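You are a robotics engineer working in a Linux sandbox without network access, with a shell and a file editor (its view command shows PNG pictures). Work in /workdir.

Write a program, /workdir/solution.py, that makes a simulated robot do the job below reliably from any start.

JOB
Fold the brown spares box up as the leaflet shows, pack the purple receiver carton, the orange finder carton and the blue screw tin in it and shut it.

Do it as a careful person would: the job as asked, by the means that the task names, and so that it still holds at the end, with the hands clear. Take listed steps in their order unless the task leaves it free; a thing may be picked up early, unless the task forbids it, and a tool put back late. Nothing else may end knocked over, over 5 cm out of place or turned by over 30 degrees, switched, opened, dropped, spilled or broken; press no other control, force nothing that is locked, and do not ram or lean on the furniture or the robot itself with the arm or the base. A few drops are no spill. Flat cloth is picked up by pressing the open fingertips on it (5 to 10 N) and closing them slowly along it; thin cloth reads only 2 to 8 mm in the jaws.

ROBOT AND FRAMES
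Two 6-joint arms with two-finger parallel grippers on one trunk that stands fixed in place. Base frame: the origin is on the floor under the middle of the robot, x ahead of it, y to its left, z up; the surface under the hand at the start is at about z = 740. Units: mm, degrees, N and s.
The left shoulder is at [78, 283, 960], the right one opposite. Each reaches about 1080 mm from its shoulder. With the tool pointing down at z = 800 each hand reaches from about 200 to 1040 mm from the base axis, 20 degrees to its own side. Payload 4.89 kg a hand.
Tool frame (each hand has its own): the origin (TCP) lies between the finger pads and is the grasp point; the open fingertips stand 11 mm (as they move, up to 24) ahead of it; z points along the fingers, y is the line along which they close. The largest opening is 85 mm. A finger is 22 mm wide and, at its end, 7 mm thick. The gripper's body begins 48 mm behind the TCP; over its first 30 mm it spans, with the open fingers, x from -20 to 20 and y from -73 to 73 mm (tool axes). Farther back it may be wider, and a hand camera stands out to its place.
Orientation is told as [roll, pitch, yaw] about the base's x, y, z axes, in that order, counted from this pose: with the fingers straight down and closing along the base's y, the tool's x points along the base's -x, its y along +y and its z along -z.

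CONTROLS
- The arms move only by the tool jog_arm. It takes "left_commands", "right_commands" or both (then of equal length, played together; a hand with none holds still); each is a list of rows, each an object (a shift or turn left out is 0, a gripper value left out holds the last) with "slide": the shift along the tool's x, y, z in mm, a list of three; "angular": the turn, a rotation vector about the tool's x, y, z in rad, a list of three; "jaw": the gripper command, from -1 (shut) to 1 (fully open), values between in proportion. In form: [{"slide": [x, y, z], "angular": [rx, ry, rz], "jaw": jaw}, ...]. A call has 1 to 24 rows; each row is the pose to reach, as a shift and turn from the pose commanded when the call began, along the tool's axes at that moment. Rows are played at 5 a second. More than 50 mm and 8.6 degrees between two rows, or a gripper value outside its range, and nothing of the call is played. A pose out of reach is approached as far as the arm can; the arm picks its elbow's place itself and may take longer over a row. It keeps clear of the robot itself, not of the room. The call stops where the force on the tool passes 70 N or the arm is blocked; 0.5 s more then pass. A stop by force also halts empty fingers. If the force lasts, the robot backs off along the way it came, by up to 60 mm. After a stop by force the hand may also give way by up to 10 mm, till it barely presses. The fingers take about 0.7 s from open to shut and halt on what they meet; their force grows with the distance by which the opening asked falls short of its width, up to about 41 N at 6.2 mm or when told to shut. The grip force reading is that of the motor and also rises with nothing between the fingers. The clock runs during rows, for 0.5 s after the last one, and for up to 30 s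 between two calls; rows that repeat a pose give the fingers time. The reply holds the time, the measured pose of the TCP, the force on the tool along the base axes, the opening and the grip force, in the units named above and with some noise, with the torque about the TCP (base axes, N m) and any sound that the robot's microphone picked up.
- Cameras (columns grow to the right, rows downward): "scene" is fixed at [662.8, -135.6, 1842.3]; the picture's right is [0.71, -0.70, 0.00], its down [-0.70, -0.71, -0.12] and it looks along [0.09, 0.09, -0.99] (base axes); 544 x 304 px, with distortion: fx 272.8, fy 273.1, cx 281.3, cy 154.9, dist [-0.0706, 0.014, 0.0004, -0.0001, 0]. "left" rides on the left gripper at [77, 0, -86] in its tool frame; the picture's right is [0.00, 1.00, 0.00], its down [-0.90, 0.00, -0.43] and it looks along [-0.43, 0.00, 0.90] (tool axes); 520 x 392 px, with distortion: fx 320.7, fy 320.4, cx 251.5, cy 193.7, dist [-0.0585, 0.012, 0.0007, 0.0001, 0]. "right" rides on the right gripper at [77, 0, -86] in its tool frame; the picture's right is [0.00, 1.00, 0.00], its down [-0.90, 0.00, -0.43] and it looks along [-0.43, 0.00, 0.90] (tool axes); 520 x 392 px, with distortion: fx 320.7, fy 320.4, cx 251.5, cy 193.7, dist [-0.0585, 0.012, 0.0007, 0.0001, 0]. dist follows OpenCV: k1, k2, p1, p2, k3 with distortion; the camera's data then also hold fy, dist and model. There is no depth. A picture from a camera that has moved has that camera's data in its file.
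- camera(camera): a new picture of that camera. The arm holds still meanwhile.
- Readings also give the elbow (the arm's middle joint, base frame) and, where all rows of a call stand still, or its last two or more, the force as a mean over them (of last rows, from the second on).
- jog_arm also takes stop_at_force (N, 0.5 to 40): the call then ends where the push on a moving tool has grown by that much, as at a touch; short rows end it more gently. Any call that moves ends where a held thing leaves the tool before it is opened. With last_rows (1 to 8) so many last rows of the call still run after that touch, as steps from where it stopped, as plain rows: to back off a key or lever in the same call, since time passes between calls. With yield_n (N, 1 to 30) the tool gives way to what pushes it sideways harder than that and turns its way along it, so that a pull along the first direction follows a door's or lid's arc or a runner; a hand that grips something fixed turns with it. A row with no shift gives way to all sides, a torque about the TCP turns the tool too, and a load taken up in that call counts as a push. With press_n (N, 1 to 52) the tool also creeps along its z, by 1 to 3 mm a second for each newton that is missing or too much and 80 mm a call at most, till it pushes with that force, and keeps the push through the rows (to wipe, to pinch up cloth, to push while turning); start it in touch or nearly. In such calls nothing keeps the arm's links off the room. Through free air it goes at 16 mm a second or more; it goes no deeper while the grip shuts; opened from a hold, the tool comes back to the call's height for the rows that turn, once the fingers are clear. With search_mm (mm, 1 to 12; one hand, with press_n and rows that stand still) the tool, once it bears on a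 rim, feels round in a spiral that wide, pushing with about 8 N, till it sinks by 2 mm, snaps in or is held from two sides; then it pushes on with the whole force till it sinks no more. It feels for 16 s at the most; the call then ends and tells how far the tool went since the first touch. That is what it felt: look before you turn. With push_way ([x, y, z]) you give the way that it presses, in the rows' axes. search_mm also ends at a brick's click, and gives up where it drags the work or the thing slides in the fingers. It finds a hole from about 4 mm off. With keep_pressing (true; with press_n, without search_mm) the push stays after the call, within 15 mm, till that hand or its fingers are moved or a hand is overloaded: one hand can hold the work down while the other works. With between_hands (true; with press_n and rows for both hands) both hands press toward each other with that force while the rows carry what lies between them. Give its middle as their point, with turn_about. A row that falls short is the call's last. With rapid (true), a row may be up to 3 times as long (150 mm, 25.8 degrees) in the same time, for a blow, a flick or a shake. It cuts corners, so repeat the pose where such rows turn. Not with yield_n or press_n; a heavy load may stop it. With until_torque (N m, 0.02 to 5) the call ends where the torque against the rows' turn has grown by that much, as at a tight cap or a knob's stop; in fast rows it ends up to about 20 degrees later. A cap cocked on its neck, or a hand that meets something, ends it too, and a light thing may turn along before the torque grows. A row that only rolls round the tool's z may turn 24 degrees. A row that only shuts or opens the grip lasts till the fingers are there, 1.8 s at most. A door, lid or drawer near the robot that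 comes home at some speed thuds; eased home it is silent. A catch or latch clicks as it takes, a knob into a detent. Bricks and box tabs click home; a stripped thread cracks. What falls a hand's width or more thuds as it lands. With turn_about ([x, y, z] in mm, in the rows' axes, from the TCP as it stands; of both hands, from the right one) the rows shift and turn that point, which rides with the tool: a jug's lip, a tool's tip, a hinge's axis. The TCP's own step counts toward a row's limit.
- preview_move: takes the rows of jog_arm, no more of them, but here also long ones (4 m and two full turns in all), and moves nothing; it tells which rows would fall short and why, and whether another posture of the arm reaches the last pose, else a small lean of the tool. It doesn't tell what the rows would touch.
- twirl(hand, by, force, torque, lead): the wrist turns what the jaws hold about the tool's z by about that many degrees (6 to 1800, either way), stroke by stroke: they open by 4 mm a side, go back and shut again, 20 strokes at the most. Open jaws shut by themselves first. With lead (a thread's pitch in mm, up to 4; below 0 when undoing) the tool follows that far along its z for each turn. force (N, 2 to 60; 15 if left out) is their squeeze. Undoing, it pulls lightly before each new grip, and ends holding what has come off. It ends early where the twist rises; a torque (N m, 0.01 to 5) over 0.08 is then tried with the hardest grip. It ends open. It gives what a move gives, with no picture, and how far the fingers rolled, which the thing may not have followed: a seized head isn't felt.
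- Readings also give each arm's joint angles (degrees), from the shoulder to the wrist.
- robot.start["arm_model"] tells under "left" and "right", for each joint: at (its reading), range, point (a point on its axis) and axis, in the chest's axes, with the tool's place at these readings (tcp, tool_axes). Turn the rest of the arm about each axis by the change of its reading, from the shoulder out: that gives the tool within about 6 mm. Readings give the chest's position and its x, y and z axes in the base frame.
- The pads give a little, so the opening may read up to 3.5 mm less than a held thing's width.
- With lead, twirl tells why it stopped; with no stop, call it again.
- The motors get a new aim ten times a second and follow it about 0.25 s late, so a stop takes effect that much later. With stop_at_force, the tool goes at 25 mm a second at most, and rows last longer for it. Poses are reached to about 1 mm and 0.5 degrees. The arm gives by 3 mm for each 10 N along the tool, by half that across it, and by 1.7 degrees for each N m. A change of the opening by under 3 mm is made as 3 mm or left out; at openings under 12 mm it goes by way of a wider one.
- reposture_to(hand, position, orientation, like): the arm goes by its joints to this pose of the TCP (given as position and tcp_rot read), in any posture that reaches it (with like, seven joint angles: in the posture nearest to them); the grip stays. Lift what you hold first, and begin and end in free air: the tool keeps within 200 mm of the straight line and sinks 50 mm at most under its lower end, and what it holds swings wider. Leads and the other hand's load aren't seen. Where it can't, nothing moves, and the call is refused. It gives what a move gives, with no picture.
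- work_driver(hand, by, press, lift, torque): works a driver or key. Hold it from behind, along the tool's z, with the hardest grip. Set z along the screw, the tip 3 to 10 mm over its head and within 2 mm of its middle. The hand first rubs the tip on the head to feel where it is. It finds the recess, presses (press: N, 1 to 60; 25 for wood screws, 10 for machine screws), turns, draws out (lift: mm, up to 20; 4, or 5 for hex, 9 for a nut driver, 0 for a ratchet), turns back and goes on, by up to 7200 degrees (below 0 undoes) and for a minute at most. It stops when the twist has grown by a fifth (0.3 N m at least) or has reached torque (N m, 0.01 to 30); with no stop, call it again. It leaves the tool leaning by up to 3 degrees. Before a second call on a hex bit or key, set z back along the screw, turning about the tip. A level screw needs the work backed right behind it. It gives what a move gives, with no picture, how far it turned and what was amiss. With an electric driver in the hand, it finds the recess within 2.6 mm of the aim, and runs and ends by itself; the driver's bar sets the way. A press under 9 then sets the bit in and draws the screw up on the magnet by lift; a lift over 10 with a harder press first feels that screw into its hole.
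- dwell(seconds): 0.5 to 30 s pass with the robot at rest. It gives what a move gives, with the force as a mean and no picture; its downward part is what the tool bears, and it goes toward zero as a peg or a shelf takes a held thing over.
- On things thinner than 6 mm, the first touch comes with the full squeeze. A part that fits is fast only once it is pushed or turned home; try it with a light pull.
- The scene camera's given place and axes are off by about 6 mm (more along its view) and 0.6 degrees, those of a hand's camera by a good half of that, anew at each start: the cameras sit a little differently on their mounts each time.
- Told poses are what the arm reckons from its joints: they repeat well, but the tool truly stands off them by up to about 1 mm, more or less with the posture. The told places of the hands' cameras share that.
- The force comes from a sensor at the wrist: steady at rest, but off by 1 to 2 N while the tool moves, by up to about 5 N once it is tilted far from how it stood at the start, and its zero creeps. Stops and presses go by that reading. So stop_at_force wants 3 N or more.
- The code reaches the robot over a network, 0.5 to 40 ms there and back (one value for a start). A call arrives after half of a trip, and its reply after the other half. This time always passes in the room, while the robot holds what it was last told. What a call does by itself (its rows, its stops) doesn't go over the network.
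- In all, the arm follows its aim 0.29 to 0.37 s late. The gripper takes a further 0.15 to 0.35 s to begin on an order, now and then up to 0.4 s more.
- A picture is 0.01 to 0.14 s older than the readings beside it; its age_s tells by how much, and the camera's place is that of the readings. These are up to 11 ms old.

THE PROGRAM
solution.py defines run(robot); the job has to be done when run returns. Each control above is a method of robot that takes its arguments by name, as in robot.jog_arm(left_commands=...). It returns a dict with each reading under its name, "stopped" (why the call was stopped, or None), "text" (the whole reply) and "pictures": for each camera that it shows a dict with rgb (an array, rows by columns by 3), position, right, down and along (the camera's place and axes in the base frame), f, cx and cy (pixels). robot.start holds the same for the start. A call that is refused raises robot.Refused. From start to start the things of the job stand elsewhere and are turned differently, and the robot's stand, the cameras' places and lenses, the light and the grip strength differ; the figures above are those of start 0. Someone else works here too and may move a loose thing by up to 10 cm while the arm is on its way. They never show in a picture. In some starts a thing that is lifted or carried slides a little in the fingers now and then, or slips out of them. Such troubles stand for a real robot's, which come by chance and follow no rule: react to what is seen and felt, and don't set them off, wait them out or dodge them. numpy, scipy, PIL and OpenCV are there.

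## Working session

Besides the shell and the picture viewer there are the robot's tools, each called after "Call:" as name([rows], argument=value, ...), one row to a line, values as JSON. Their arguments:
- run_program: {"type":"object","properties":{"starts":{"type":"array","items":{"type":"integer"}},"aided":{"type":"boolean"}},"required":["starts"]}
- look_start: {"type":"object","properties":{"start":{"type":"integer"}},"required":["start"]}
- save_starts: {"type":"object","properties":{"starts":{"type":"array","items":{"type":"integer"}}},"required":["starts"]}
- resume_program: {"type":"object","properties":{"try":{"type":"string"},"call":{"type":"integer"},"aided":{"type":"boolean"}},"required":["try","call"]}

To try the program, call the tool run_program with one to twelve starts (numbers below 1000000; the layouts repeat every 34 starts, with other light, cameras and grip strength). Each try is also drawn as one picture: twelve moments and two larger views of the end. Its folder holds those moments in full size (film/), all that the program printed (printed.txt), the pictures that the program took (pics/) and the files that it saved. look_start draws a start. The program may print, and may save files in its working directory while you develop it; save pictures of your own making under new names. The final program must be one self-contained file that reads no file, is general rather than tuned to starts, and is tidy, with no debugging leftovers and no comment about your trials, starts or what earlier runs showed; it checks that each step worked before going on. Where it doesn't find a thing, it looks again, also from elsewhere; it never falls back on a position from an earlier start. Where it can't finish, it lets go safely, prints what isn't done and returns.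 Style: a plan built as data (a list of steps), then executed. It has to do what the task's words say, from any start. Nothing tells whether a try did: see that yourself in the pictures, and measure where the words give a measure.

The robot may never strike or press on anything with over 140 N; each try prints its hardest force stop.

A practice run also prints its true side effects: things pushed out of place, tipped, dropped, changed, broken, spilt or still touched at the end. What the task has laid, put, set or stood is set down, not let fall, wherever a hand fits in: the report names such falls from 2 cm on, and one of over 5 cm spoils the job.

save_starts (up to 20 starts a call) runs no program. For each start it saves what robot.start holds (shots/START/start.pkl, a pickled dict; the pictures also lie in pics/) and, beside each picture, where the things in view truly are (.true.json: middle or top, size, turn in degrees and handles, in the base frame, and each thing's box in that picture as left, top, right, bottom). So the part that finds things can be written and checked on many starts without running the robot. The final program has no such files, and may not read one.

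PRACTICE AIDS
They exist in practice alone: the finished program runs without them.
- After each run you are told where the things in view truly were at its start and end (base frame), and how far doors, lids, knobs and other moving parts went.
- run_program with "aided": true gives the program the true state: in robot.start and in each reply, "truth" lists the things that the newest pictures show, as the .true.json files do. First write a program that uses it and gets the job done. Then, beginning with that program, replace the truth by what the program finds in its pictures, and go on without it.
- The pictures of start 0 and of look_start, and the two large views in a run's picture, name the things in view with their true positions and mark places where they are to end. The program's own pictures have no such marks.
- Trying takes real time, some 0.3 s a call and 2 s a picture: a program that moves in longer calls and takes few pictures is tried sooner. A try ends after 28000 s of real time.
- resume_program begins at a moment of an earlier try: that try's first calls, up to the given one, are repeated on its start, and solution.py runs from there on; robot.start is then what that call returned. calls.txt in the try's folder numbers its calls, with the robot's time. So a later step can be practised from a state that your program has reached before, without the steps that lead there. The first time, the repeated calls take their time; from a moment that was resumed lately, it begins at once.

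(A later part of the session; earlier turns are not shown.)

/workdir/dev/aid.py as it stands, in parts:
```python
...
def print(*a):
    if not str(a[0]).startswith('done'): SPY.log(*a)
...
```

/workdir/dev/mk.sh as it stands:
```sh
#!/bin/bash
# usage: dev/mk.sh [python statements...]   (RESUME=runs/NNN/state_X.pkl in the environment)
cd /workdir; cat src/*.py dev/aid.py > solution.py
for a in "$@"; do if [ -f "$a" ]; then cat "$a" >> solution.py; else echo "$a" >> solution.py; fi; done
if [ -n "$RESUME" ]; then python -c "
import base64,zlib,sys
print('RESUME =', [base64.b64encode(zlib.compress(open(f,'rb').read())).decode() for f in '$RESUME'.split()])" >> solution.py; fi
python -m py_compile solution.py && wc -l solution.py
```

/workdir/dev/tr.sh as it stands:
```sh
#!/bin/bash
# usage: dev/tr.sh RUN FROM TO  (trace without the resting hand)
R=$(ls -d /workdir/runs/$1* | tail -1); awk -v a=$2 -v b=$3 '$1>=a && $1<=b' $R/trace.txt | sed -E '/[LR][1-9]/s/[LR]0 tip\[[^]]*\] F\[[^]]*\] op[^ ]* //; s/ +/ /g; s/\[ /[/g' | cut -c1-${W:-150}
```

View /tmp/slip.png

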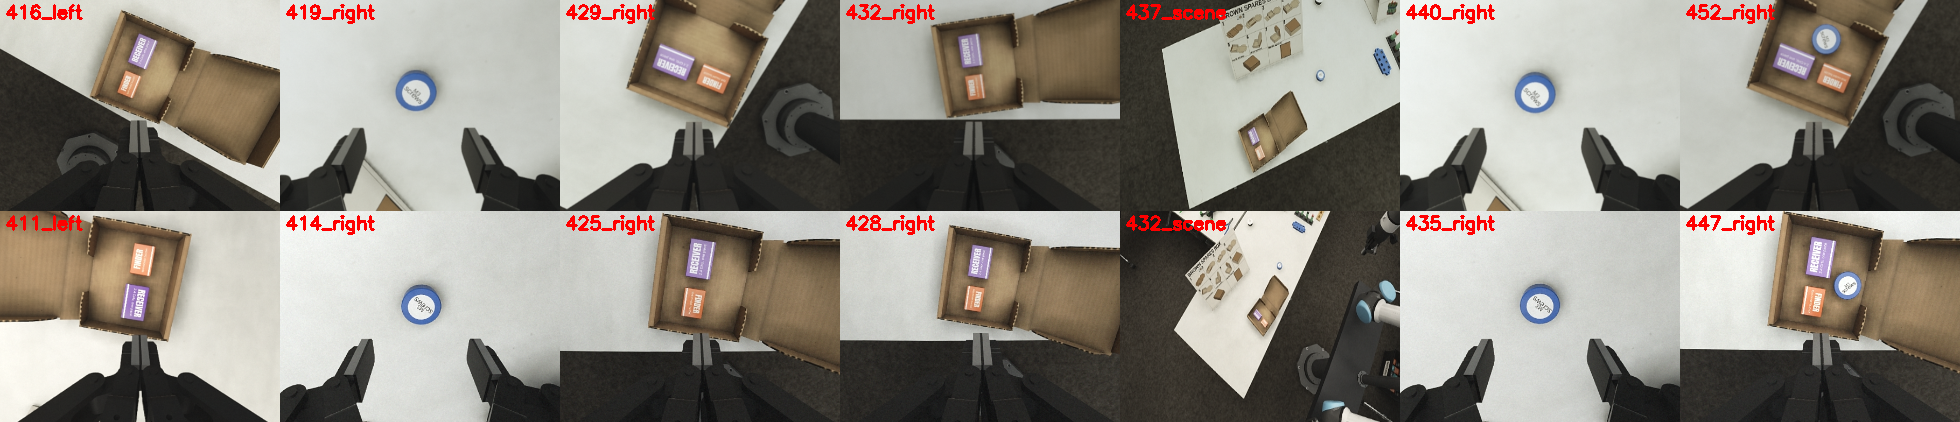

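Call:
run_program(starts=[360,362,363,364,365,366], aided=false)

```text
start 360: the program ran to its end; ended at 995 s after 416 calls; force stops 0; side effects: none; picture: runs/080_start360/film.png
truly, at the start (base frame, mm): brown spares box middle [756.0, 31.0, 741.0], turned 22.0 degrees; purple receiver carton middle [781.0, 460.0, 749.0], turned 31.0 degrees; brown spares box inside top [755.0, 32.0, 743.0], turned 22.0 degrees; orange finder carton middle [843.0, 315.0, 749.0], turned 64.0 degrees; blue screw tin middle [922.0, -281.0, 749.0], turned -152.0 degrees; brown spares box left front ear middle [691.0, -105.0, 741.0], turned to -0.0 degrees (shut 90.0, open 0.0); brown spares box inner wall middle [813.0, -113.0, 741.0], turned to -0.0 degrees (shut 90.0, open 0.0); brown spares box wall top middle [803.0, -88.0, 741.0], turned to -0.0 degrees (shut 90.0, open 0.0); brown spares box front wall middle [793.0, -63.0, 741.0], turned to -0.0 degrees (shut 90.0, open 0.0); brown spares box lid flap middle [649.0, 297.0, 741.0], turned to 0.0 degrees (shut 90.0, open 0.0); brown spares box left side middle [653.0, -10.0, 741.0], turned to 0.0 degrees (shut 90.0, open 0.0); brown spares box lid middle [683.0, 213.0, 741.0], turned to -0.0 degrees (shut 90.0, open 0.0); brown spares box right lid wing middle [775.0, 253.0, 741.0], turned to 0.0 degrees (shut 90.0, open 0.0); brown spares box left lid wing middle [589.0, 179.0, 741.0], turned to 0.0 degrees (shut 90.0, open 0.0); brown spares box right front ear middle [897.0, -23.0, 741.0], turned to -0.0 degrees (shut 90.0, open 0.0); brown spares box back wall middle [718.0, 124.0, 741.0], turned to -0.0 degrees (shut 90.0, open 0.0)
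truly, at the end (base frame, mm): brown spares box middle [720.0, -32.0, 741.0], turned -9.0 degrees; brown spares box inside top [720.0, -30.0, 743.0], turned -9.0 degrees; brown spares box left lid wing middle [641.0, -15.0, 770.0], turned to 96.7 degrees (shut 90.0, open 0.0); brown spares box left side middle [634.0, -19.0, 766.0], turned to 89.8 degrees (shut 90.0, open 0.0); brown spares box wall top middle [709.0, -104.0, 790.0], turned to 89.6 degrees (shut 90.0, open 0.0); brown spares box lid middle [721.0, -25.0, 788.0], turned to 93.6 degrees (shut 90.0, open 0.0); brown spares box lid flap middle [710.0, -96.0, 767.0], turned to 86.1 degrees (shut 90.0, open 0.0); brown spares box inner wall middle [709.0, -101.0, 766.0], turned to 89.6 degrees (shut 90.0, open 0.0); brown spares box front wall middle [708.0, -108.0, 766.0], turned to 89.4 degrees (shut 90.0, open 0.0); brown spares box back wall middle [731.0, 45.0, 766.0], turned to 87.5 degrees (shut 90.0, open 0.0); brown spares box right side middle [806.0, -45.0, 766.0], turned to 89.4 degrees (shut 90.0, open 0.0); round cell middle [732.0, -680.0, 780.0], turned 132.0 degrees; blue upper holder middle [810.0, -570.0, 746.0], turned 3.0 degrees
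truly, parts that move: brown spares box left front ear turns from 90 (shut) to 0 (open) degrees: -0 at the start, -61.6 to 155.6 on the way, 89.6 at the end; brown spares box inner wall turns from 90 (shut) to 0 (open) degrees: -0 at the start, -0 to 110.1 on the way, 89.6 at the end; brown spares box wall top turns from 90 (shut) to 0 (open) degrees: -0 at the start, -0 to 97.2 on the way, 89.6 at the end; brown spares box front wall turns from 90 (shut) to 0 (open) degrees: -0 at the start, -0 to 93.3 on the way, 89.4 at the end; brown spares box lid flap turns from 90 (shut) to 0 (open) degrees: 0 at the start, 0 to 110 on the way, 86.1 at the end; brown spares box left side turns from 90 (shut) to 0 (open) degrees: 0 at the start, 0 to 155.4 on the way, 89.8 at the end; brown spares box lid turns from 90 (shut) to 0 (open) degrees: -0 at the start, -0.2 to 93.6 on the way, 93.6 at the end; brown spares box right lid wing turns from 90 (shut) to 0 (open) degrees: 0 at the start, 0 to 164.9 on the way, 97 at the end
done: fold the left side up
done: fold the right side up
done: turn the right back ear in
done: turn the left front ear in
done: turn the left back ear in
done: turn the right front ear in
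done: stand the front wall up
done: roll the inner wall in
done: press the tabs home
done: fold the back wall up
done: fold the flap up
done: fold the left wing up
done: fold the right wing up
done: set the box on its floor
done: pack the purple receiver carton
done: pack the orange finder carton
done: pack the blue screw tin
done: shut the lid
The box is folded, packed and shut.

start 362: the program ran to its end; ended at 967 s after 411 calls; force stops 0; side effects: none; picture: runs/080_start362/film.png
truly, at the start (base frame, mm): brown spares box middle [769.0, 36.0, 741.0], turned -161.0 degrees; purple receiver carton middle [686.0, 339.0, 749.0], turned 94.0 degrees; brown spares box inside top [770.0, 35.0, 743.0], turned -161.0 degrees; orange finder carton middle [767.0, 327.0, 749.0], turned -120.0 degrees; blue screw tin middle [829.0, -393.0, 749.0], turned -33.0 degrees; brown spares box right back ear middle [697.0, -94.0, 741.0], turned to 0.0 degrees (shut 90.0, open 0.0); brown spares box right lid wing middle [738.0, -185.0, 741.0], turned to 0.0 degrees (shut 90.0, open 0.0); brown spares box right side middle [664.0, 1.0, 741.0], turned to 0.0 degrees (shut 90.0, open 0.0); brown spares box inner wall middle [719.0, 183.0, 741.0], turned to 0.0 degrees (shut 90.0, open 0.0); brown spares box back wall middle [802.0, -59.0, 741.0], turned to -0.0 degrees (shut 90.0, open 0.0); brown spares box lid middle [832.0, -150.0, 741.0], turned to 0.0 degrees (shut 90.0, open 0.0); brown spares box wall top middle [728.0, 158.0, 741.0], turned to -0.0 degrees (shut 90.0, open 0.0); brown spares box front wall middle [737.0, 132.0, 741.0], turned to -0.0 degrees (shut 90.0, open 0.0); brown spares box right front ear middle [632.0, 98.0,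 741.0], turned to -0.0 degrees (shut 90.0, open 0.0); brown spares box lid flap middle [861.0, -236.0, 741.0], turned to 0.0 degrees (shut 90.0, open 0.0); brown spares box left front ear middle [841.0, 169.0, 741.0], turned to -0.0 degrees (shut 90.0, open 0.0)
truly, at the end (base frame, mm): brown spares box inside top [745.0, -115.0, 743.0], turned 5.0 degrees; brown spares box left lid wing middle [665.0, -119.0, 770.0], turned to 95.8 degrees (shut 90.0, open 0.0); brown spares box left side middle [659.0, -124.0, 766.0], turned to 89.8 degrees (shut 90.0, open 0.0); brown spares box wall top middle [751.0, -190.0, 789.0], turned to 90.6 degrees (shut 90.0, open 0.0); brown spares box lid middle [745.0, -109.0, 789.0], turned to 93.3 degrees (shut 90.0, open 0.0); brown spares box lid flap middle [750.0, -182.0, 768.0], turned to 86.4 degrees (shut 90.0, open 0.0); brown spares box inner wall middle [751.0, -186.0, 766.0], turned to 88.5 degrees (shut 90.0, open 0.0); brown spares box front wall middle [751.0, -193.0, 766.0], turned to 89.4 degrees (shut 90.0, open 0.0); brown spares box back wall middle [739.0, -39.0, 766.0], turned to 87.4 degrees (shut 90.0, open 0.0); brown spares box right side middle [832.0, -109.0, 766.0], turned to 89.3 degrees (shut 90.0, open 0.0)
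truly, parts that move: brown spares box right back ear turns from 90 (shut) to 0 (open) degrees: 0 at the start, -57.1 to 160.9 on the way, 89.4 at the end; brown spares box right lid wing turns from 90 (shut) to 0 (open) degrees: 0 at the start, 0 to 164.5 on the way, 96.8 at the end; brown spares box right side turns from 90 (shut) to 0 (open) degrees: 0 at the start, 0 to 154.1 on the way, 89.3 at the end; brown spares box inner wall turns from 90 (shut) to 0 (open) degrees: 0 at the start, 0 to 107.9 on the way, 88.5 at the end; brown spares box back wall turns from 90 (shut) to 0 (open) degrees: -0 at the start, -0.7 to 90.5 on the way, 87.4 at the end; brown spares box lid turns from 90 (shut) to 0 (open) degrees: 0 at the start, -0.4 to 93.3 on the way, 93.3 at the end; brown spares box wall top turns from 90 (shut) to 0 (open) degrees: -0 at the start, -0 to 98.1 on the way, 90.6 at the end; brown spares box front wall turns from 90 (shut) to 0 (open) degrees: -0 at the start, -0.1 to 93.1 on the way, 89.4 at the end
done: fold the right side up
done: fold the left side up
done: turn the left front ear in
done: turn the left back ear in
done: turn the right front ear in
done: turn the right back ear in
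done: stand the front wall up
done: roll the inner wall in
done: press the tabs home
done: fold the back wall up
done: fold the left wing up
done: fold the flap up
done: fold the right wing up
done: set the box on its floor
done: pack the purple receiver carton
done: pack the orange finder carton
done: pack the blue screw tin
done: shut the lid
The box is folded, packed and shut.

start 363: the program ran to its end; ended at 1387 s after 580 calls; force stops 0; side effects: none; picture: runs/080_start363/film.png
truly, at the start (base frame, mm): brown spares box middle [782.0, -72.0, 741.0], turned 177.0 degrees; purple receiver carton middle [744.0, 363.0, 749.0], turned 78.0 degrees; brown spares box inside top [782.0, -73.0, 743.0], turned 177.0 degrees; orange finder carton middle [888.0, 357.0, 749.0], turned 124.0 degrees; blue screw tin middle [683.0, -418.0, 749.0], turned 156.0 degrees; brown spares box right lid wing middle [670.0, -264.0, 741.0], turned to 0.0 degrees (shut 90.0, open 0.0); brown spares box right back ear middle [666.0, -165.0, 741.0], turned to 0.0 degrees (shut 90.0, open 0.0); brown spares box lid middle [770.0, -267.0, 741.0], turned to 0.0 degrees (shut 90.0, open 0.0); brown spares box lid flap middle [765.0, -358.0, 741.0], turned to 0.0 degrees (shut 90.0, open 0.0); brown spares box back wall middle [776.0, -172.0, 741.0], turned to -0.0 degrees (shut 90.0, open 0.0); brown spares box right side middle [672.0, -65.0, 741.0], turned to 0.0 degrees (shut 90.0, open 0.0); brown spares box right front ear middle [678.0, 37.0, 741.0], turned to -0.0 degrees (shut 90.0, open 0.0); brown spares box left lid wing middle [870.0, -277.0, 741.0], turned to 0.0 degrees (shut 90.0, open 0.0); brown spares box inner wall middle [792.0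, 83.0, 741.0], turned to 0.0 degrees (shut 90.0, open 0.0)
truly, at the end (base frame, mm): brown spares box middle [788.0, 326.0, 741.0], turned 158.0 degrees; purple receiver carton middle [822.0, 302.0, 752.0], turned -27.0 degrees; brown spares box inside top [787.0, 324.0, 743.0], turned 158.0 degrees; orange finder carton middle [753.0, 330.0, 752.0], turned -19.0 degrees; blue screw tin middle [770.0, 277.0, 752.0], turned 166.0 degrees; brown spares box lid middle [730.0, 186.0, 833.0], turned to 19.2 degrees (shut 90.0, open 0.0); brown spares box left lid wing middle [809.0, 168.0, 845.0], turned to 97.6 degrees (shut 90.0, open 0.0); brown spares box right lid wing middle [652.0, 231.0, 844.0], turned to 65.8 degrees (shut 90.0, open 0.0); brown spares box back wall middle [751.0, 238.0, 757.0], turned to 39.2 degrees (shut 90.0, open 0.0); brown spares box lid flap middle [718.0, 157.0, 912.0], turned to 50.4 degrees (shut 90.0, open 0.0); brown spares box right back ear middle [703.0, 279.0, 766.0], turned to 84.6 degrees (shut 90.0, open 0.0); brown spares box left back ear middle [814.0, 233.0, 766.0], turned to 85.8 degrees (shut 90.0, open 0.0); brown spares box right side middle [707.0, 359.0, 766.0], turned to 88.9 degrees (shut 90.0, open 0.0); brown spares box left side middle [868.0, 293.0, 766.0], turned to 89.8 degrees (shut 90.0, open 0.0); brown spares box wall top middle [816.0, 394.0, 790.0], turned to 85.2 degrees (shut 90.0, open 0.0); brown spares box inner wall middle [814.0, 390.0, 766.0], turned to 93.9 degrees (shut 90.0, open 0.0)
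truly, parts that move: brown spares box right lid wing turns from 90 (shut) to 0 (open) degrees: 0 at the start, 0 to 163.2 on the way, 65.8 at the end; brown spares box right back ear turns from 90 (shut) to 0 (open) degrees: 0 at the start, -58.8 to 157.2 on the way, 84.6 at the end; brown spares box lid turns from 90 (shut) to 0 (open) degrees: 0 at the start, -0.3 to 42.3 on the way, 19.2 at the end; brown spares box lid flap turns from 90 (shut) to 0 (open) degrees: 0 at the start, 0 to 108.4 on the way, 50.4 at the end; brown spares box back wall turns from 90 (shut) to 0 (open) degrees: -0 at the start, -0.9 to 90.5 on the way, 39.2 at the end; brown spares box right side turns from 90 (shut) to 0 (open) degrees: 0 at the start, 0 to 154.6 on the way, 88.9 at the end; brown spares box right front ear turns from 90 (shut) to 0 (open) degrees: -0 at the start, -58.8 to 158.6 on the way, 89.6 at the end; brown spares box left lid wing turns from 90 (shut) to 0 (open) degrees: 0 at the start, 0 to 165.3 on the way, 97.6 at the end
done: fold the right side up
done: fold the left side up
done: turn the left front ear in
done: turn the right back ear in
done: turn the right front ear in
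done: turn the left back ear in
done: stand the front wall up
done: roll the inner wall in
done: press the tabs home
done: fold the back wall up
done: fold the flap up
done: fold the right wing up
done: fold the left wing up
done: set the box on its floor
done: pack the purple receiver carton
done: pack the orange finder carton
done: pack the blue screw tin
Stopped: the right hand finds no clear way. Not done: shut the lid

start 364: the program ran to its end; ended at 953 s after 405 calls; force stops 0; side effects: none; picture: runs/080_start364/film.png
truly, at the start (base frame, mm): brown spares box middle [786.0, -93.0, 741.0], turned 8.0 degrees; purple receiver carton middle [747.0, 313.0, 749.0], turned -12.0 degrees; brown spares box inside top [786.0, -91.0, 743.0], turned 8.0 degrees; orange finder carton middle [883.0, 267.0, 749.0], turned 16.0 degrees; blue screw tin middle [762.0, -360.0, 749.0], turned 132.0 degrees; brown spares box left front ear middle [690.0, -209.0, 741.0], turned to -0.0 degrees (shut 90.0, open 0.0); brown spares box inner wall middle [806.0, -247.0, 741.0], turned to 0.0 degrees (shut 90.0, open 0.0); brown spares box wall top middle [803.0, -220.0, 741.0], turned to -0.0 degrees (shut 90.0, open 0.0); brown spares box front wall middle [799.0, -193.0, 741.0], turned to -0.0 degrees (shut 90.0, open 0.0); brown spares box lid flap middle [748.0, 192.0, 741.0], turned to 0.0 degrees (shut 90.0, open 0.0); brown spares box left side middle [676.0, -108.0, 741.0], turned to 0.0 degrees (shut 90.0, open 0.0); brown spares box left lid wing middle [660.0, 91.0, 741.0], turned to 0.0 degrees (shut 90.0, open 0.0); brown spares box right front ear middle [909.0, -180.0, 741.0], turned to -0.0 degrees (shut 90.0, open 0.0);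 brown spares box lid middle [760.0, 102.0, 741.0], turned to 0.0 degrees (shut 90.0, open 0.0); brown spares box left back ear middle [663.0, -8.0, 741.0], turned to 0.0 degrees (shut 90.0, open 0.0); brown spares box right lid wing middle [859.0, 118.0, 741.0], turned to 0.0 degrees (shut 90.0, open 0.0)
truly, at the end (base frame, mm): brown spares box inside top [721.0, -88.0, 743.0], turned -8.0 degrees; brown spares box left lid wing middle [642.0, -74.0, 770.0], turned to 96.9 degrees (shut 90.0, open 0.0); brown spares box left side middle [635.0, -78.0, 766.0], turned to 90.0 degrees (shut 90.0, open 0.0); brown spares box wall top middle [711.0, -162.0, 790.0], turned to 90.5 degrees (shut 90.0, open 0.0); brown spares box lid middle [721.0, -82.0, 788.0], turned to 93.8 degrees (shut 90.0, open 0.0); brown spares box lid flap middle [712.0, -154.0, 767.0], turned to 85.9 degrees (shut 90.0, open 0.0); brown spares box inner wall middle [711.0, -158.0, 766.0], turned to 88.6 degrees (shut 90.0, open 0.0); brown spares box front wall middle [710.0, -165.0, 766.0], turned to 89.4 degrees (shut 90.0, open 0.0); brown spares box back wall middle [731.0, -12.0, 766.0], turned to 87.5 degrees (shut 90.0, open 0.0); brown spares box right side middle [806.0, -101.0, 766.0], turned to 89.5 degrees (shut 90.0, open 0.0)
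truly, parts that move: brown spares box left front ear turns from 90 (shut) to 0 (open) degrees: -0 at the start, -59 to 164.6 on the way, 89.6 at the end; brown spares box inner wall turns from 90 (shut) to 0 (open) degrees: 0 at the start, 0 to 109.4 on the way, 88.6 at the end; brown spares box wall top turns from 90 (shut) to 0 (open) degrees: -0 at the start, -0 to 97.2 on the way, 90.5 at the end; brown spares box front wall turns from 90 (shut) to 0 (open) degrees: -0 at the start, -0.1 to 92.8 on the way, 89.4 at the end; brown spares box lid flap turns from 90 (shut) to 0 (open) degrees: 0 at the start, 0 to 109.5 on the way, 85.9 at the end; brown spares box left side turns from 90 (shut) to 0 (open) degrees: 0 at the start, 0 to 154.6 on the way, 90 at the end; brown spares box left lid wing turns from 90 (shut) to 0 (open) degrees: 0 at the start, 0 to 164.5 on the way, 96.9 at the end; brown spares box right front ear turns from 90 (shut) to 0 (open) degrees: -0 at the start, -63.3 to 160.2 on the way, 89.6 at the end
done: fold the left side up
done: fold the right side up
done: turn the right front ear in
done: turn the left front ear in
done: turn the left back ear in
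done: turn the right back ear in
done: stand the front wall up
done: roll the inner wall in
done: press the tabs home
done: fold the back wall up
done: fold the flap up
done: fold the left wing up
done: fold the right wing up
done: set the box on its floor
done: pack the purple receiver carton
done: pack the orange finder carton
done: pack the blue screw tin
done: shut the lid
The box is folded, packed and shut.

start 365: the program ran to its end; ended at 974 s after 419 calls; force stops 0; side effects: none; picture: runs/080_start365/film.png
truly, at the start (base frame, mm): brown spares box middle [829.0, 86.0, 741.0], turned 177.0 degrees; purple receiver carton middle [820.0, 429.0, 749.0], turned -148.0 degrees; brown spares box inside top [829.0, 84.0, 743.0], turned 177.0 degrees; orange finder carton middle [816.0, 324.0, 749.0], turned -8.0 degrees; blue screw tin middle [661.0, -170.0, 749.0], turned 179.0 degrees; brown spares box right front ear middle [724.0, 194.0, 741.0], turned to -0.0 degrees (shut 90.0, open 0.0); brown spares box right lid wing middle [717.0, -108.0, 741.0], turned to 0.0 degrees (shut 90.0, open 0.0); brown spares box right back ear middle [713.0, -8.0, 741.0], turned to 0.0 degrees (shut 90.0, open 0.0); brown spares box inner wall middle [837.0, 240.0, 741.0], turned to 0.0 degrees (shut 90.0, open 0.0); brown spares box wall top middle [836.0, 214.0, 741.0], turned to -0.0 degrees (shut 90.0, open 0.0); brown spares box lid middle [818.0, -110.0, 741.0], turned to 0.0 degrees (shut 90.0, open 0.0); brown spares box front wall middle [834.0, 186.0, 741.0], turned to -0.0 degrees (shut 90.0, open 0.0); brown spares box lid flap middle [813.0, -201.0, 741.0], turned to 0.0 degrees (shut 90.0, open 0.0); brown spares box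 right side middle [718.0, 92.0, 741.0], turned to 0.0 degrees (shut 90.0, open 0.0); brown spares box back wall middle [823.0, -15.0, 741.0], turned to -0.0 degrees (shut 90.0, open 0.0); brown spares box left lid wing middle [918.0, -119.0, 741.0], turned to 0.0 degrees (shut 90.0, open 0.0)
truly, at the end (base frame, mm): brown spares box middle [735.0, 175.0, 741.0], turned 179.0 degrees; purple receiver carton middle [770.0, 187.0, 752.0], turned 178.0 degrees; brown spares box inside top [735.0, 173.0, 743.0], turned 179.0 degrees; orange finder carton middle [697.0, 189.0, 752.0], turned -2.0 degrees; blue screw tin middle [734.0, 133.0, 752.0], turned -152.0 degrees; brown spares box right lid wing middle [655.0, 172.0, 771.0], turned to 95.1 degrees (shut 90.0, open 0.0); brown spares box right side middle [649.0, 177.0, 766.0], turned to 89.7 degrees (shut 90.0, open 0.0); brown spares box wall top middle [737.0, 248.0, 790.0], turned to 87.5 degrees (shut 90.0, open 0.0); brown spares box lid middle [735.0, 167.0, 789.0], turned to 93.1 degrees (shut 90.0, open 0.0); brown spares box lid flap middle [737.0, 240.0, 769.0], turned to 86.6 degrees (shut 90.0, open 0.0); brown spares box inner wall middle [737.0, 244.0, 766.0], turned to 91.6 degrees (shut 90.0, open 0.0); brown spares box front wall middle [737.0, 251.0, 766.0], turned to 89.4 degrees (shut 90.0, open 0.0); brown spares box right back ear middle [674.0, 103.0, 766.0], turned to 89.4 degrees (shut 90.0, open 0.0); brown spares box back wall middle [733.0, 97.0, 766.0], turned to 87.4 degrees (shut 90.0, open 0.0); brown spares box left lid wing middle [815.0, 168.0, 771.0], turned to 96.7 degrees (shut 90.0, open 0.0); brown spares box left side middle [822.0, 172.0, 766.0], turned to 89.3 degrees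 (shut 90.0, open 0.0)
truly, parts that move: brown spares box right front ear turns from 90 (shut) to 0 (open) degrees: -0 at the start, -57.6 to 161.4 on the way, 89.6 at the end; brown spares box right lid wing turns from 90 (shut) to 0 (open) degrees: 0 at the start, 0 to 161.3 on the way, 95.1 at the end; brown spares box right back ear turns from 90 (shut) to 0 (open) degrees: 0 at the start, -57.6 to 160.2 on the way, 89.4 at the end; brown spares box inner wall turns from 90 (shut) to 0 (open) degrees: 0 at the start, 0 to 108.6 on the way, 91.6 at the end; brown spares box wall top turns from 90 (shut) to 0 (open) degrees: -0 at the start, -0 to 97.4 on the way, 87.5 at the end; brown spares box lid turns from 90 (shut) to 0 (open) degrees: 0 at the start, -0.5 to 93.1 on the way, 93.1 at the end; brown spares box front wall turns from 90 (shut) to 0 (open) degrees: -0 at the start, -0.1 to 92.6 on the way, 89.4 at the end; brown spares box lid flap turns from 90 (shut) to 0 (open) degrees: 0 at the start, 0 to 110.3 on the way, 86.6 at the end
done: fold the right side up
done: fold the left side up
done: turn the left front ear in
done: turn the right back ear in
done: turn the right front ear in
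done: turn the left back ear in
done: stand the front wall up
done: roll the inner wall in
done: press the tabs home
done: fold the back wall up
done: fold the flap up
done: fold the right wing up
done: fold the left wing up
done: set the box on its floor
done: pack the purple receiver carton
done: pack the orange finder carton
done: pack the blue screw tin
done: shut the lid
The box is folded, packed and shut.

start 366: the program ran to its end; ended at 1015 s after 432 calls; force stops 0; side effects: none; picture: runs/080_start366/film.png
truly, at the start (base frame, mm): brown spares box middle [799.0, 124.0, 741.0], turned 175.0 degrees; purple receiver carton middle [683.0, 383.0, 749.0], turned -83.0 degrees; brown spares box inside top [799.0, 122.0, 743.0], turned 175.0 degrees; orange finder carton middle [651.0, 295.0, 749.0], turned -86.0 degrees; blue screw tin middle [862.0, -360.0, 749.0], turned -7.0 degrees; brown spares box right front ear middle [698.0, 235.0, 741.0], turned to -0.0 degrees (shut 90.0, open 0.0); brown spares box right lid wing middle [682.0, -66.0, 741.0], turned to 0.0 degrees (shut 90.0, open 0.0); brown spares box right back ear middle [680.0, 33.0, 741.0], turned to 0.0 degrees (shut 90.0, open 0.0); brown spares box right side middle [689.0, 133.0, 741.0], turned to 0.0 degrees (shut 90.0, open 0.0); brown spares box lid flap middle [775.0, -163.0, 741.0], turned to 0.0 degrees (shut 90.0, open 0.0); brown spares box inner wall middle [812.0, 278.0, 741.0], turned to 0.0 degrees (shut 90.0, open 0.0); brown spares box wall top middle [810.0, 251.0, 741.0], turned to -0.0 degrees (shut 90.0, open 0.0); brown spares box lid middle [782.0, -72.0, 741.0], turned to 0.0 degrees (shut 90.0, open 0.0); brown spares box front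 wall middle [808.0, 224.0, 741.0], turned to -0.0 degrees (shut 90.0, open 0.0); brown spares box back wall middle [790.0, 23.0, 741.0], turned to -0.0 degrees (shut 90.0, open 0.0); brown spares box left lid wing middle [882.0, -84.0, 741.0], turned to 0.0 degrees (shut 90.0, open 0.0)
truly, at the end (base frame, mm): brown spares box middle [742.0, 68.0, 741.0], turned 177.0 degrees; purple receiver carton middle [775.0, 81.0, 752.0], turned 178.0 degrees; brown spares box inside top [742.0, 66.0, 743.0], turned 177.0 degrees; orange finder carton middle [702.0, 83.0, 752.0], turned 178.0 degrees; brown spares box right lid wing middle [662.0, 67.0, 770.0], turned to 95.4 degrees (shut 90.0, open 0.0); brown spares box right side middle [655.0, 72.0, 766.0], turned to 89.7 degrees (shut 90.0, open 0.0); brown spares box wall top middle [745.0, 142.0, 789.0], turned to 91.2 degrees (shut 90.0, open 0.0); brown spares box lid middle [742.0, 61.0, 788.0], turned to 93.4 degrees (shut 90.0, open 0.0); brown spares box lid flap middle [745.0, 133.0, 768.0], turned to 86.2 degrees (shut 90.0, open 0.0); brown spares box inner wall middle [745.0, 138.0, 766.0], turned to 88.0 degrees (shut 90.0, open 0.0); brown spares box front wall middle [745.0, 145.0, 766.0], turned to 89.4 degrees (shut 90.0, open 0.0); brown spares box right back ear middle [679.0, -3.0, 766.0], turned to 89.4 degrees (shut 90.0, open 0.0); brown spares box back wall middle [739.0, -9.0, 766.0], turned to 87.4 degrees (shut 90.0, open 0.0); brown spares box left lid wing middle [821.0, 60.0, 770.0], turned to 97.2 degrees (shut 90.0, open 0.0); brown spares box left side middle [828.0, 64.0, 766.0], turned to 90.0 degrees (shut 90.0, open 0.0); brown spares box left back ear middle [798.0, -8.0, 765.0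], turned to 89.4 degrees (shut 90.0, open 0.0)
truly, parts that move: brown spares box right front ear turns from 90 (shut) to 0 (open) degrees: -0 at the start, -57.7 to 159.2 on the way, 89.6 at the end; brown spares box right lid wing turns from 90 (shut) to 0 (open) degrees: 0 at the start, 0 to 162.1 on the way, 95.4 at the end; brown spares box right back ear turns from 90 (shut) to 0 (open) degrees: 0 at the start, -57.7 to 161.2 on the way, 89.4 at the end; brown spares box right side turns from 90 (shut) to 0 (open) degrees: 0 at the start, 0 to 154.3 on the way, 89.7 at the end; brown spares box lid flap turns from 90 (shut) to 0 (open) degrees: 0 at the start, 0 to 108.2 on the way, 86.2 at the end; brown spares box inner wall turns from 90 (shut) to 0 (open) degrees: 0 at the start, 0 to 101.4 on the way, 88 at the end; brown spares box wall top turns from 90 (shut) to 0 (open) degrees: -0 at the start, -0 to 97 on the way, 91.2 at the end; brown spares box lid turns from 90 (shut) to 0 (open) degrees: 0 at the start, -0.4 to 93.4 on the way, 93.4 at the end
done: fold the right side up
done: fold the left side up
done: turn the left front ear in
done: turn the right back ear in
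done: turn the right front ear in
done: turn the left back ear in
done: stand the front wall up
done: roll the inner wall in
done: press the tabs home
done: fold the back wall up
done: fold the right wing up
done: fold the flap up
done: fold the left wing up
done: set the box on its floor
done: pack the purple receiver carton
done: pack the orange finder carton
done: pack the blue screw tin
done: shut the lid
The box is folded, packed and shut.
```

```bash
cd /workdir && python - <<'EOF'
import glob, cv2, numpy as np, json
pics = sorted(glob.glob('runs/080_start363/pics/*.png'))
pics = [p for p in pics if int(p.split('/')[-1][:3]) > 250]
print(len(pics))
ims = []
for p in pics[:35]:
    im = cv2.resize(cv2.imread(p), (280, 211)); cv2.putText(im, p.split('/')[-1][:-4], (5, 18), 0, 0.6, (0, 0, 255), 2); ims.append(im)
ims += [ims[0] * 0] * (-len(ims) % 7)
cv2.imwrite('/tmp/f.png', np.vstack([np.hstack(ims[i:i + 7]) for i in range(0, len(ims), 7)]))
EOF
```

```text
30
```

View /tmp/f.png

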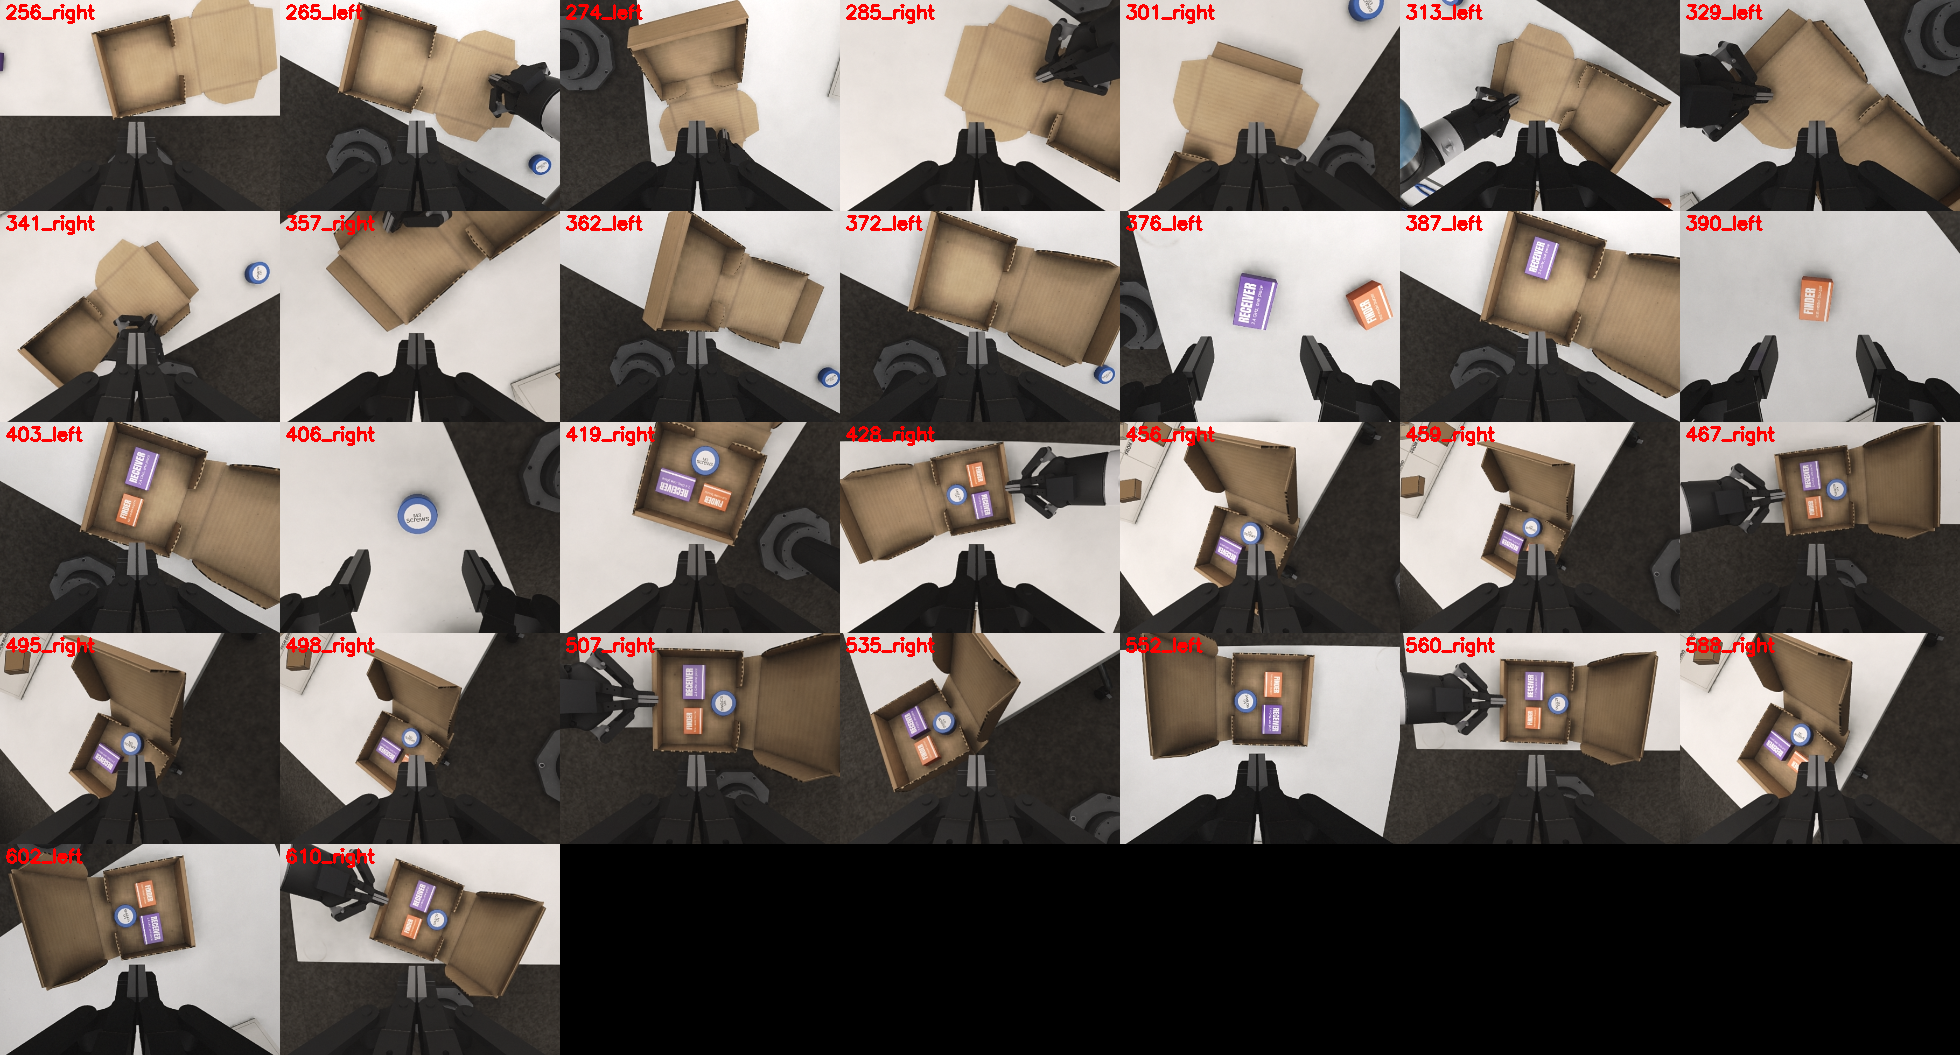

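```bash
cd /workdir && python - <<'EOF'
import glob, cv2, numpy as np
ims = [cv2.imread('runs/080_start363/pics/%s.png' % n) for n in ('329_left', '341_right', '357_right', '362_left', '372_left', '428_right')]
cv2.imwrite('/tmp/f.png', np.vstack([np.hstack(ims[:3]), np.hstack(ims[3:])]))
EOF
dev/mk.sh "OVERRIDE=False; STOP_AFTER='set the box'"
```

```text
2119 solution.py
```

View /tmp/f.png

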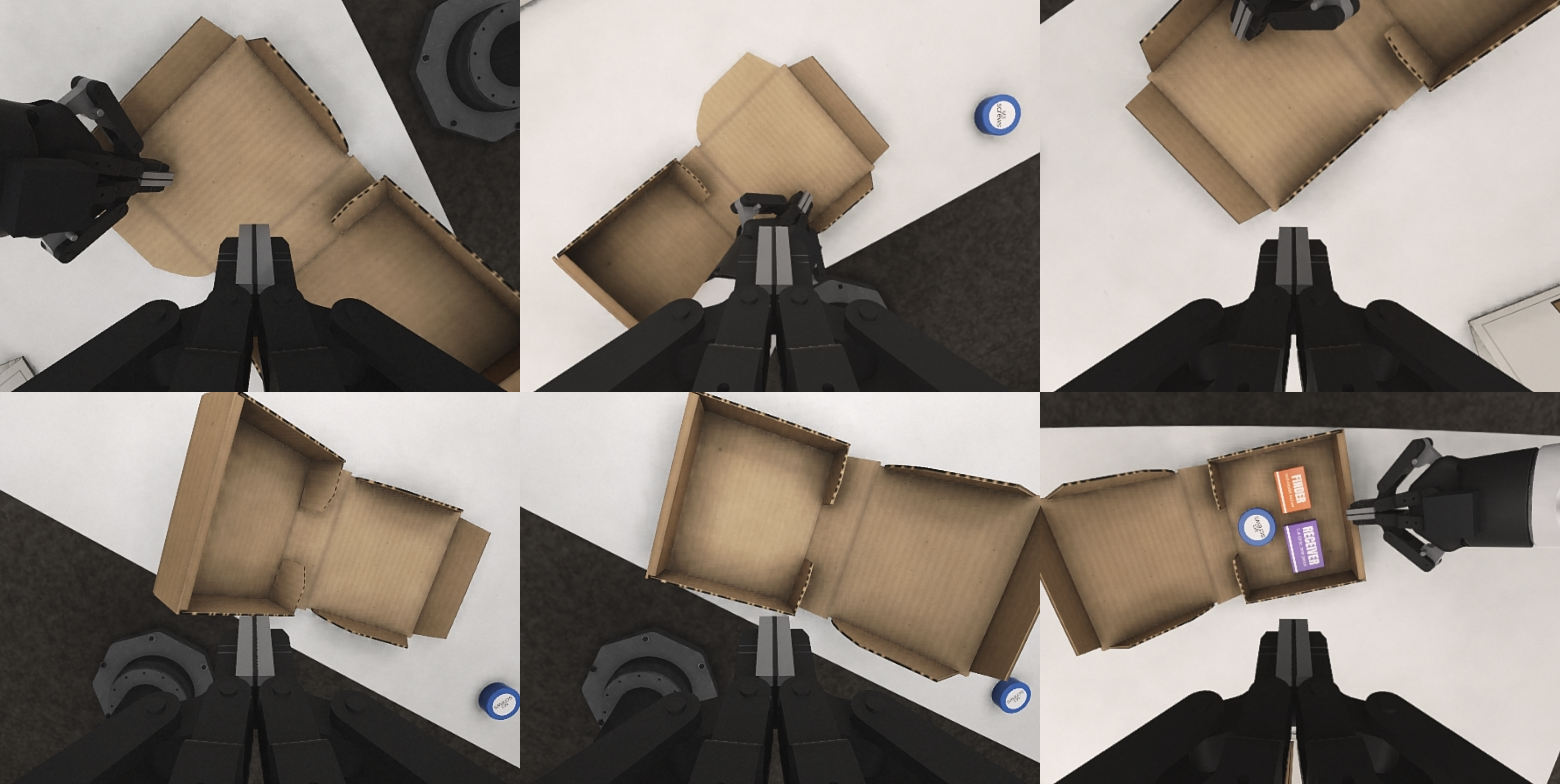

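Call:
run_program(starts=[363], aided=true)

```text
start 363: the program ran to its end; ended at 821 s after 330 calls; force stops 0; side effects: none; picture: runs/081_start363/film.png
truly, at the start (base frame, mm): brown spares box middle [782.0, -72.0, 741.0], turned 177.0 degrees; purple receiver carton middle [744.0, 363.0, 749.0], turned 78.0 degrees; brown spares box inside top [782.0, -73.0, 743.0], turned 177.0 degrees; orange finder carton middle [888.0, 357.0, 749.0], turned 124.0 degrees; blue screw tin middle [683.0, -418.0, 749.0], turned 156.0 degrees; brown spares box right lid wing middle [670.0, -264.0, 741.0], turned to 0.0 degrees (shut 90.0, open 0.0); brown spares box right back ear middle [666.0, -165.0, 741.0], turned to 0.0 degrees (shut 90.0, open 0.0); brown spares box lid middle [770.0, -267.0, 741.0], turned to 0.0 degrees (shut 90.0, open 0.0); brown spares box lid flap middle [765.0, -358.0, 741.0], turned to 0.0 degrees (shut 90.0, open 0.0); brown spares box back wall middle [776.0, -172.0, 741.0], turned to -0.0 degrees (shut 90.0, open 0.0); brown spares box right side middle [672.0, -65.0, 741.0], turned to 0.0 degrees (shut 90.0, open 0.0); brown spares box right front ear middle [678.0, 37.0, 741.0], turned to -0.0 degrees (shut 90.0, open 0.0); brown spares box left lid wing middle [870.0, -277.0, 741.0], turned to 0.0 degrees (shut 90.0, open 0.0); brown spares box inner wall middle [792.0, 83.0, 741.0], turned to 0.0 degrees (shut 90.0, open 0.0)
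truly, at the end (base frame, mm): brown spares box middle [721.0, 19.0, 741.0], turned -167.0 degrees; purple receiver carton middle [744.0, 363.0, 749.0], turned 78.0 degrees; brown spares box inside top [722.0, 17.0, 743.0], turned -167.0 degrees; orange finder carton middle [888.0, 357.0, 749.0], turned 124.0 degrees; blue screw tin middle [683.0, -418.0, 749.0], turned 156.0 degrees; brown spares box right lid wing middle [678.0, -156.0, 833.0], turned to 96.6 degrees (shut 90.0, open 0.0); brown spares box wall top middle [705.0, 90.0, 790.0], turned to 88.4 degrees (shut 90.0, open 0.0); brown spares box right side middle [637.0, 0.0, 766.0], turned to 89.6 degrees (shut 90.0, open 0.0); brown spares box right back ear middle [679.0, -68.0, 766.0], turned to 85.5 degrees (shut 90.0, open 0.0); brown spares box lid flap middle [770.0, -199.0, 881.0], turned to 57.2 degrees (shut 90.0, open 0.0); brown spares box lid middle [758.0, -147.0, 817.0], turned to -0.5 degrees (shut 90.0, open 0.0); brown spares box inner wall middle [706.0, 87.0, 766.0], turned to 90.8 degrees (shut 90.0, open 0.0); brown spares box left lid wing middle [834.0, -121.0, 833.0], turned to 97.5 degrees (shut 90.0, open 0.0); brown spares box front wall middle [705.0, 94.0, 766.0], turned to 89.4 degrees (shut 90.0, open 0.0); brown spares box back wall middle [742.0, -74.0, 757.0], turned to 39.3 degrees (shut 90.0, open 0.0); brown spares box left back ear middle [796.0, -42.0, 765.0], turned to 86.2 degrees (shut 90.0, open 0.0)
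truly, parts that move: brown spares box right lid wing turns from 90 (shut) to 0 (open) degrees: 0 at the start, 0 to 163.1 on the way, 96.6 at the end; brown spares box right back ear turns from 90 (shut) to 0 (open) degrees: 0 at the start, -59.5 to 158.6 on the way, 85.5 at the end; brown spares box lid turns from 90 (shut) to 0 (open) degrees: 0 at the start, -0.5 to 0.1 on the way, -0.5 at the end; brown spares box lid flap turns from 90 (shut) to 0 (open) degrees: 0 at the start, 0 to 108.9 on the way, 57.2 at the end; brown spares box back wall turns from 90 (shut) to 0 (open) degrees: -0 at the start, -0.1 to 89.9 on the way, 39.3 at the end; brown spares box right side turns from 90 (shut) to 0 (open) degrees: 0 at the start, 0 to 154.8 on the way, 89.6 at the end; brown spares box right front ear turns from 90 (shut) to 0 (open) degrees: -0 at the start, -59.6 to 156.4 on the way, 89.6 at the end; brown spares box left lid wing turns from 90 (shut) to 0 (open) degrees: 0 at the start, 0 to 165.1 on the way, 97.5 at the end
```

```bash
cd /workdir && cp old/final_v1.py solution.py; R=$(ls -d runs/081* | tail -1); sed -n '/fold the back wall/,$p' $R/log.txt | cut -c1-150; n=$(grep "fold the right wing" $R/log.txt | head -1 | sed -E 's/\[([0-9]+).*/\1/'); W=170 dev/tr.sh 081 $((n+15)) 500 | grep -B1 -A1 "rw="
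```

```text
[220 544s] fold the back wall up ('left', (0, 1), ((-25, 235, 3.0), 15, 60, 1))
  see#26 l ok d=(-1.5 -0.3 -0.6) rbe 88/81 lfe 83/90 0.2s 
  see#27 l ok d=(-1.2 -1.0 -0.5) back 43/42 3.0s 
  -> True back=42 tilted=1
[235 597s] fold the flap up ('right', (10, 1), ((30, 150, 3.0), 30, 330, 1))
  see#28 r ok d=(-2.1 -0.6 -0.6) 0.8s 
  see#29 r ok d=(-1.9 -1.0 -0.5) flap 58/57 3.0s 
  -> True flap=57
[261 650s] fold the right wing up ('left', (10, 1), ((-50, 235, 3.0), 30, 120, 1))
  see#30 l ok d=(-1.7 0.7 -0.7) 0.7s 
  see#31 l ok d=(-2.5 1.0 -0.7) rw 97/97 3.6s 
  -> True rw=97
[288 718s] fold the left wing up ('right', (10, -1), ((50, 170, 3.0), 30, 270, 1))
  see#32 r ok d=(-2.2 0.2 -0.5) 1.0s 
  see#33 r ok d=(-2.7 -0.7 -0.6) lw 98/98 3.9s 
  -> True lw=98
[315 789s] set the box on its floor ('left', (0, 18, 1, -1), None)
  see#34 l ok d=(-0.7 -0.4 -0.5) 0.9s 
  see#35 l ok d=(-1.8 -0.2 -0.6) back 39/39 2.2s 
  -> True tilted=0 back=39
Stopped: enough. Not done: pack the purple receiver carton; pack the orange finder carton; pack the blue screw tin; shut the lid
end: 330 calls 821s cpu 77s back=39 flap=57 front=89 inner=91 lbe=86 lfe=90 ls=90 lw=98 rbe=86 rfe=90 rs=90 rw=97 top=88
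280 694s L2 tip[133.7 205.6 0.7] F[19.1 -4.7 5.9] op0.0/13 
281 696s L9 tip[126.3 205.8 23.6] F[25.4 -5.6 10.5] op0.0/12 rw=35
282 699s L3 tip[145. 206.1 19.6] F[-0.9 -0.9 -0.5] op0.0/18 rw=13
283 704s L23 tip[65.5 205.6 10.2] F[1.9 -1.5 2.1] op0.0/12 rw=163
284 711s L0 tip[65.3 205.6 10. ] F[1.4 0. 1.8] op0.0/12 R0 tip[-46.4 226.7 7.9] F[6.3 -1.7 49. ] op0.0/12 secon=7 
285 714s L12 tip[133.3 205.3 79.5] F[-1.2 -0.3 -0.8] op0.0/17 rw=97
286 718s L12 tip[5.8 169.9 165.2] F[-0.2 -0.1 0.4] op0.0/18 
```

```bash
cd /workdir && grep camera runs/080_start363/calls.txt | awk '{print $1}' | tr '\n' ' ' | cut -c1-260; echo; ls runs/080_start363/pics/*.png | xargs -n1 basename | cut -c1-3 | tr '\n' ' ' | cut -c1-260; echo; sed -n '288,325p' runs/080_start363/calls.txt | cut -c1-40 | tr '\n' ';'
```

```text
5 8 12 17 21 25 28 33 37 45 60 74 83 99 105 115 121 132 138 149 155 165 180 204 210 219 227 235 245 261 272 287 298 313 318 328 331 342 345 357 360 373 381 408 411 418 445 448 457 484 500 508 535 548 556 

000 000 000 006 010 015 022 027 032 036 043 048 059 078 095 106 124 131 142 149 161 168 180 187 198 214 240 246 256 265 274 285 301 313 329 341 357 362 372 376 387 390 403 406 419 428 456 459 467 495 498 507 535 552 560 588 602 610 

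288 713.2 s jog_arm;289 715.5 s jog_arm;290 716.5 s jog_arm;291 720.4 s jog_arm;292 725.1 s jog_arm;293 730.2 s jog_arm;294 732.4 s jog_arm;295 733.7 s jog_arm;296 738.7 s jog_arm;297 739.6 s jog_arm;298 739.6 s camera;299 745.1 s jog_arm;300 746.1 s jog_arm;301 747.6 s jog_arm;302 749.1 s jog_arm;303 750.5 s jog_arm;304 751.5 s jog_arm;305 752.6 s jog_arm;306 755.0 s jog_arm;307 756.2 s jog_arm;308 761.5 s jog_arm;309 769.0 s dwell;310 772.0 s jog_arm;311 774.8 s jog_arm;312 775.7 s jog_arm;313 775.7 s camera;314 780.9 s jog_arm;315 782.0 s jog_arm;316 785.1 s jog_arm;317 785.9 s jog_arm;318 786.0 s camera;319 790.2 s jog_arm;320 793.3 s jog_arm;321 797.3 s jog_arm;322 798.7 s jog_arm;323 801.6 s jog_arm;324 803.6 s jog_arm;325 805.0 s jog_arm;
```

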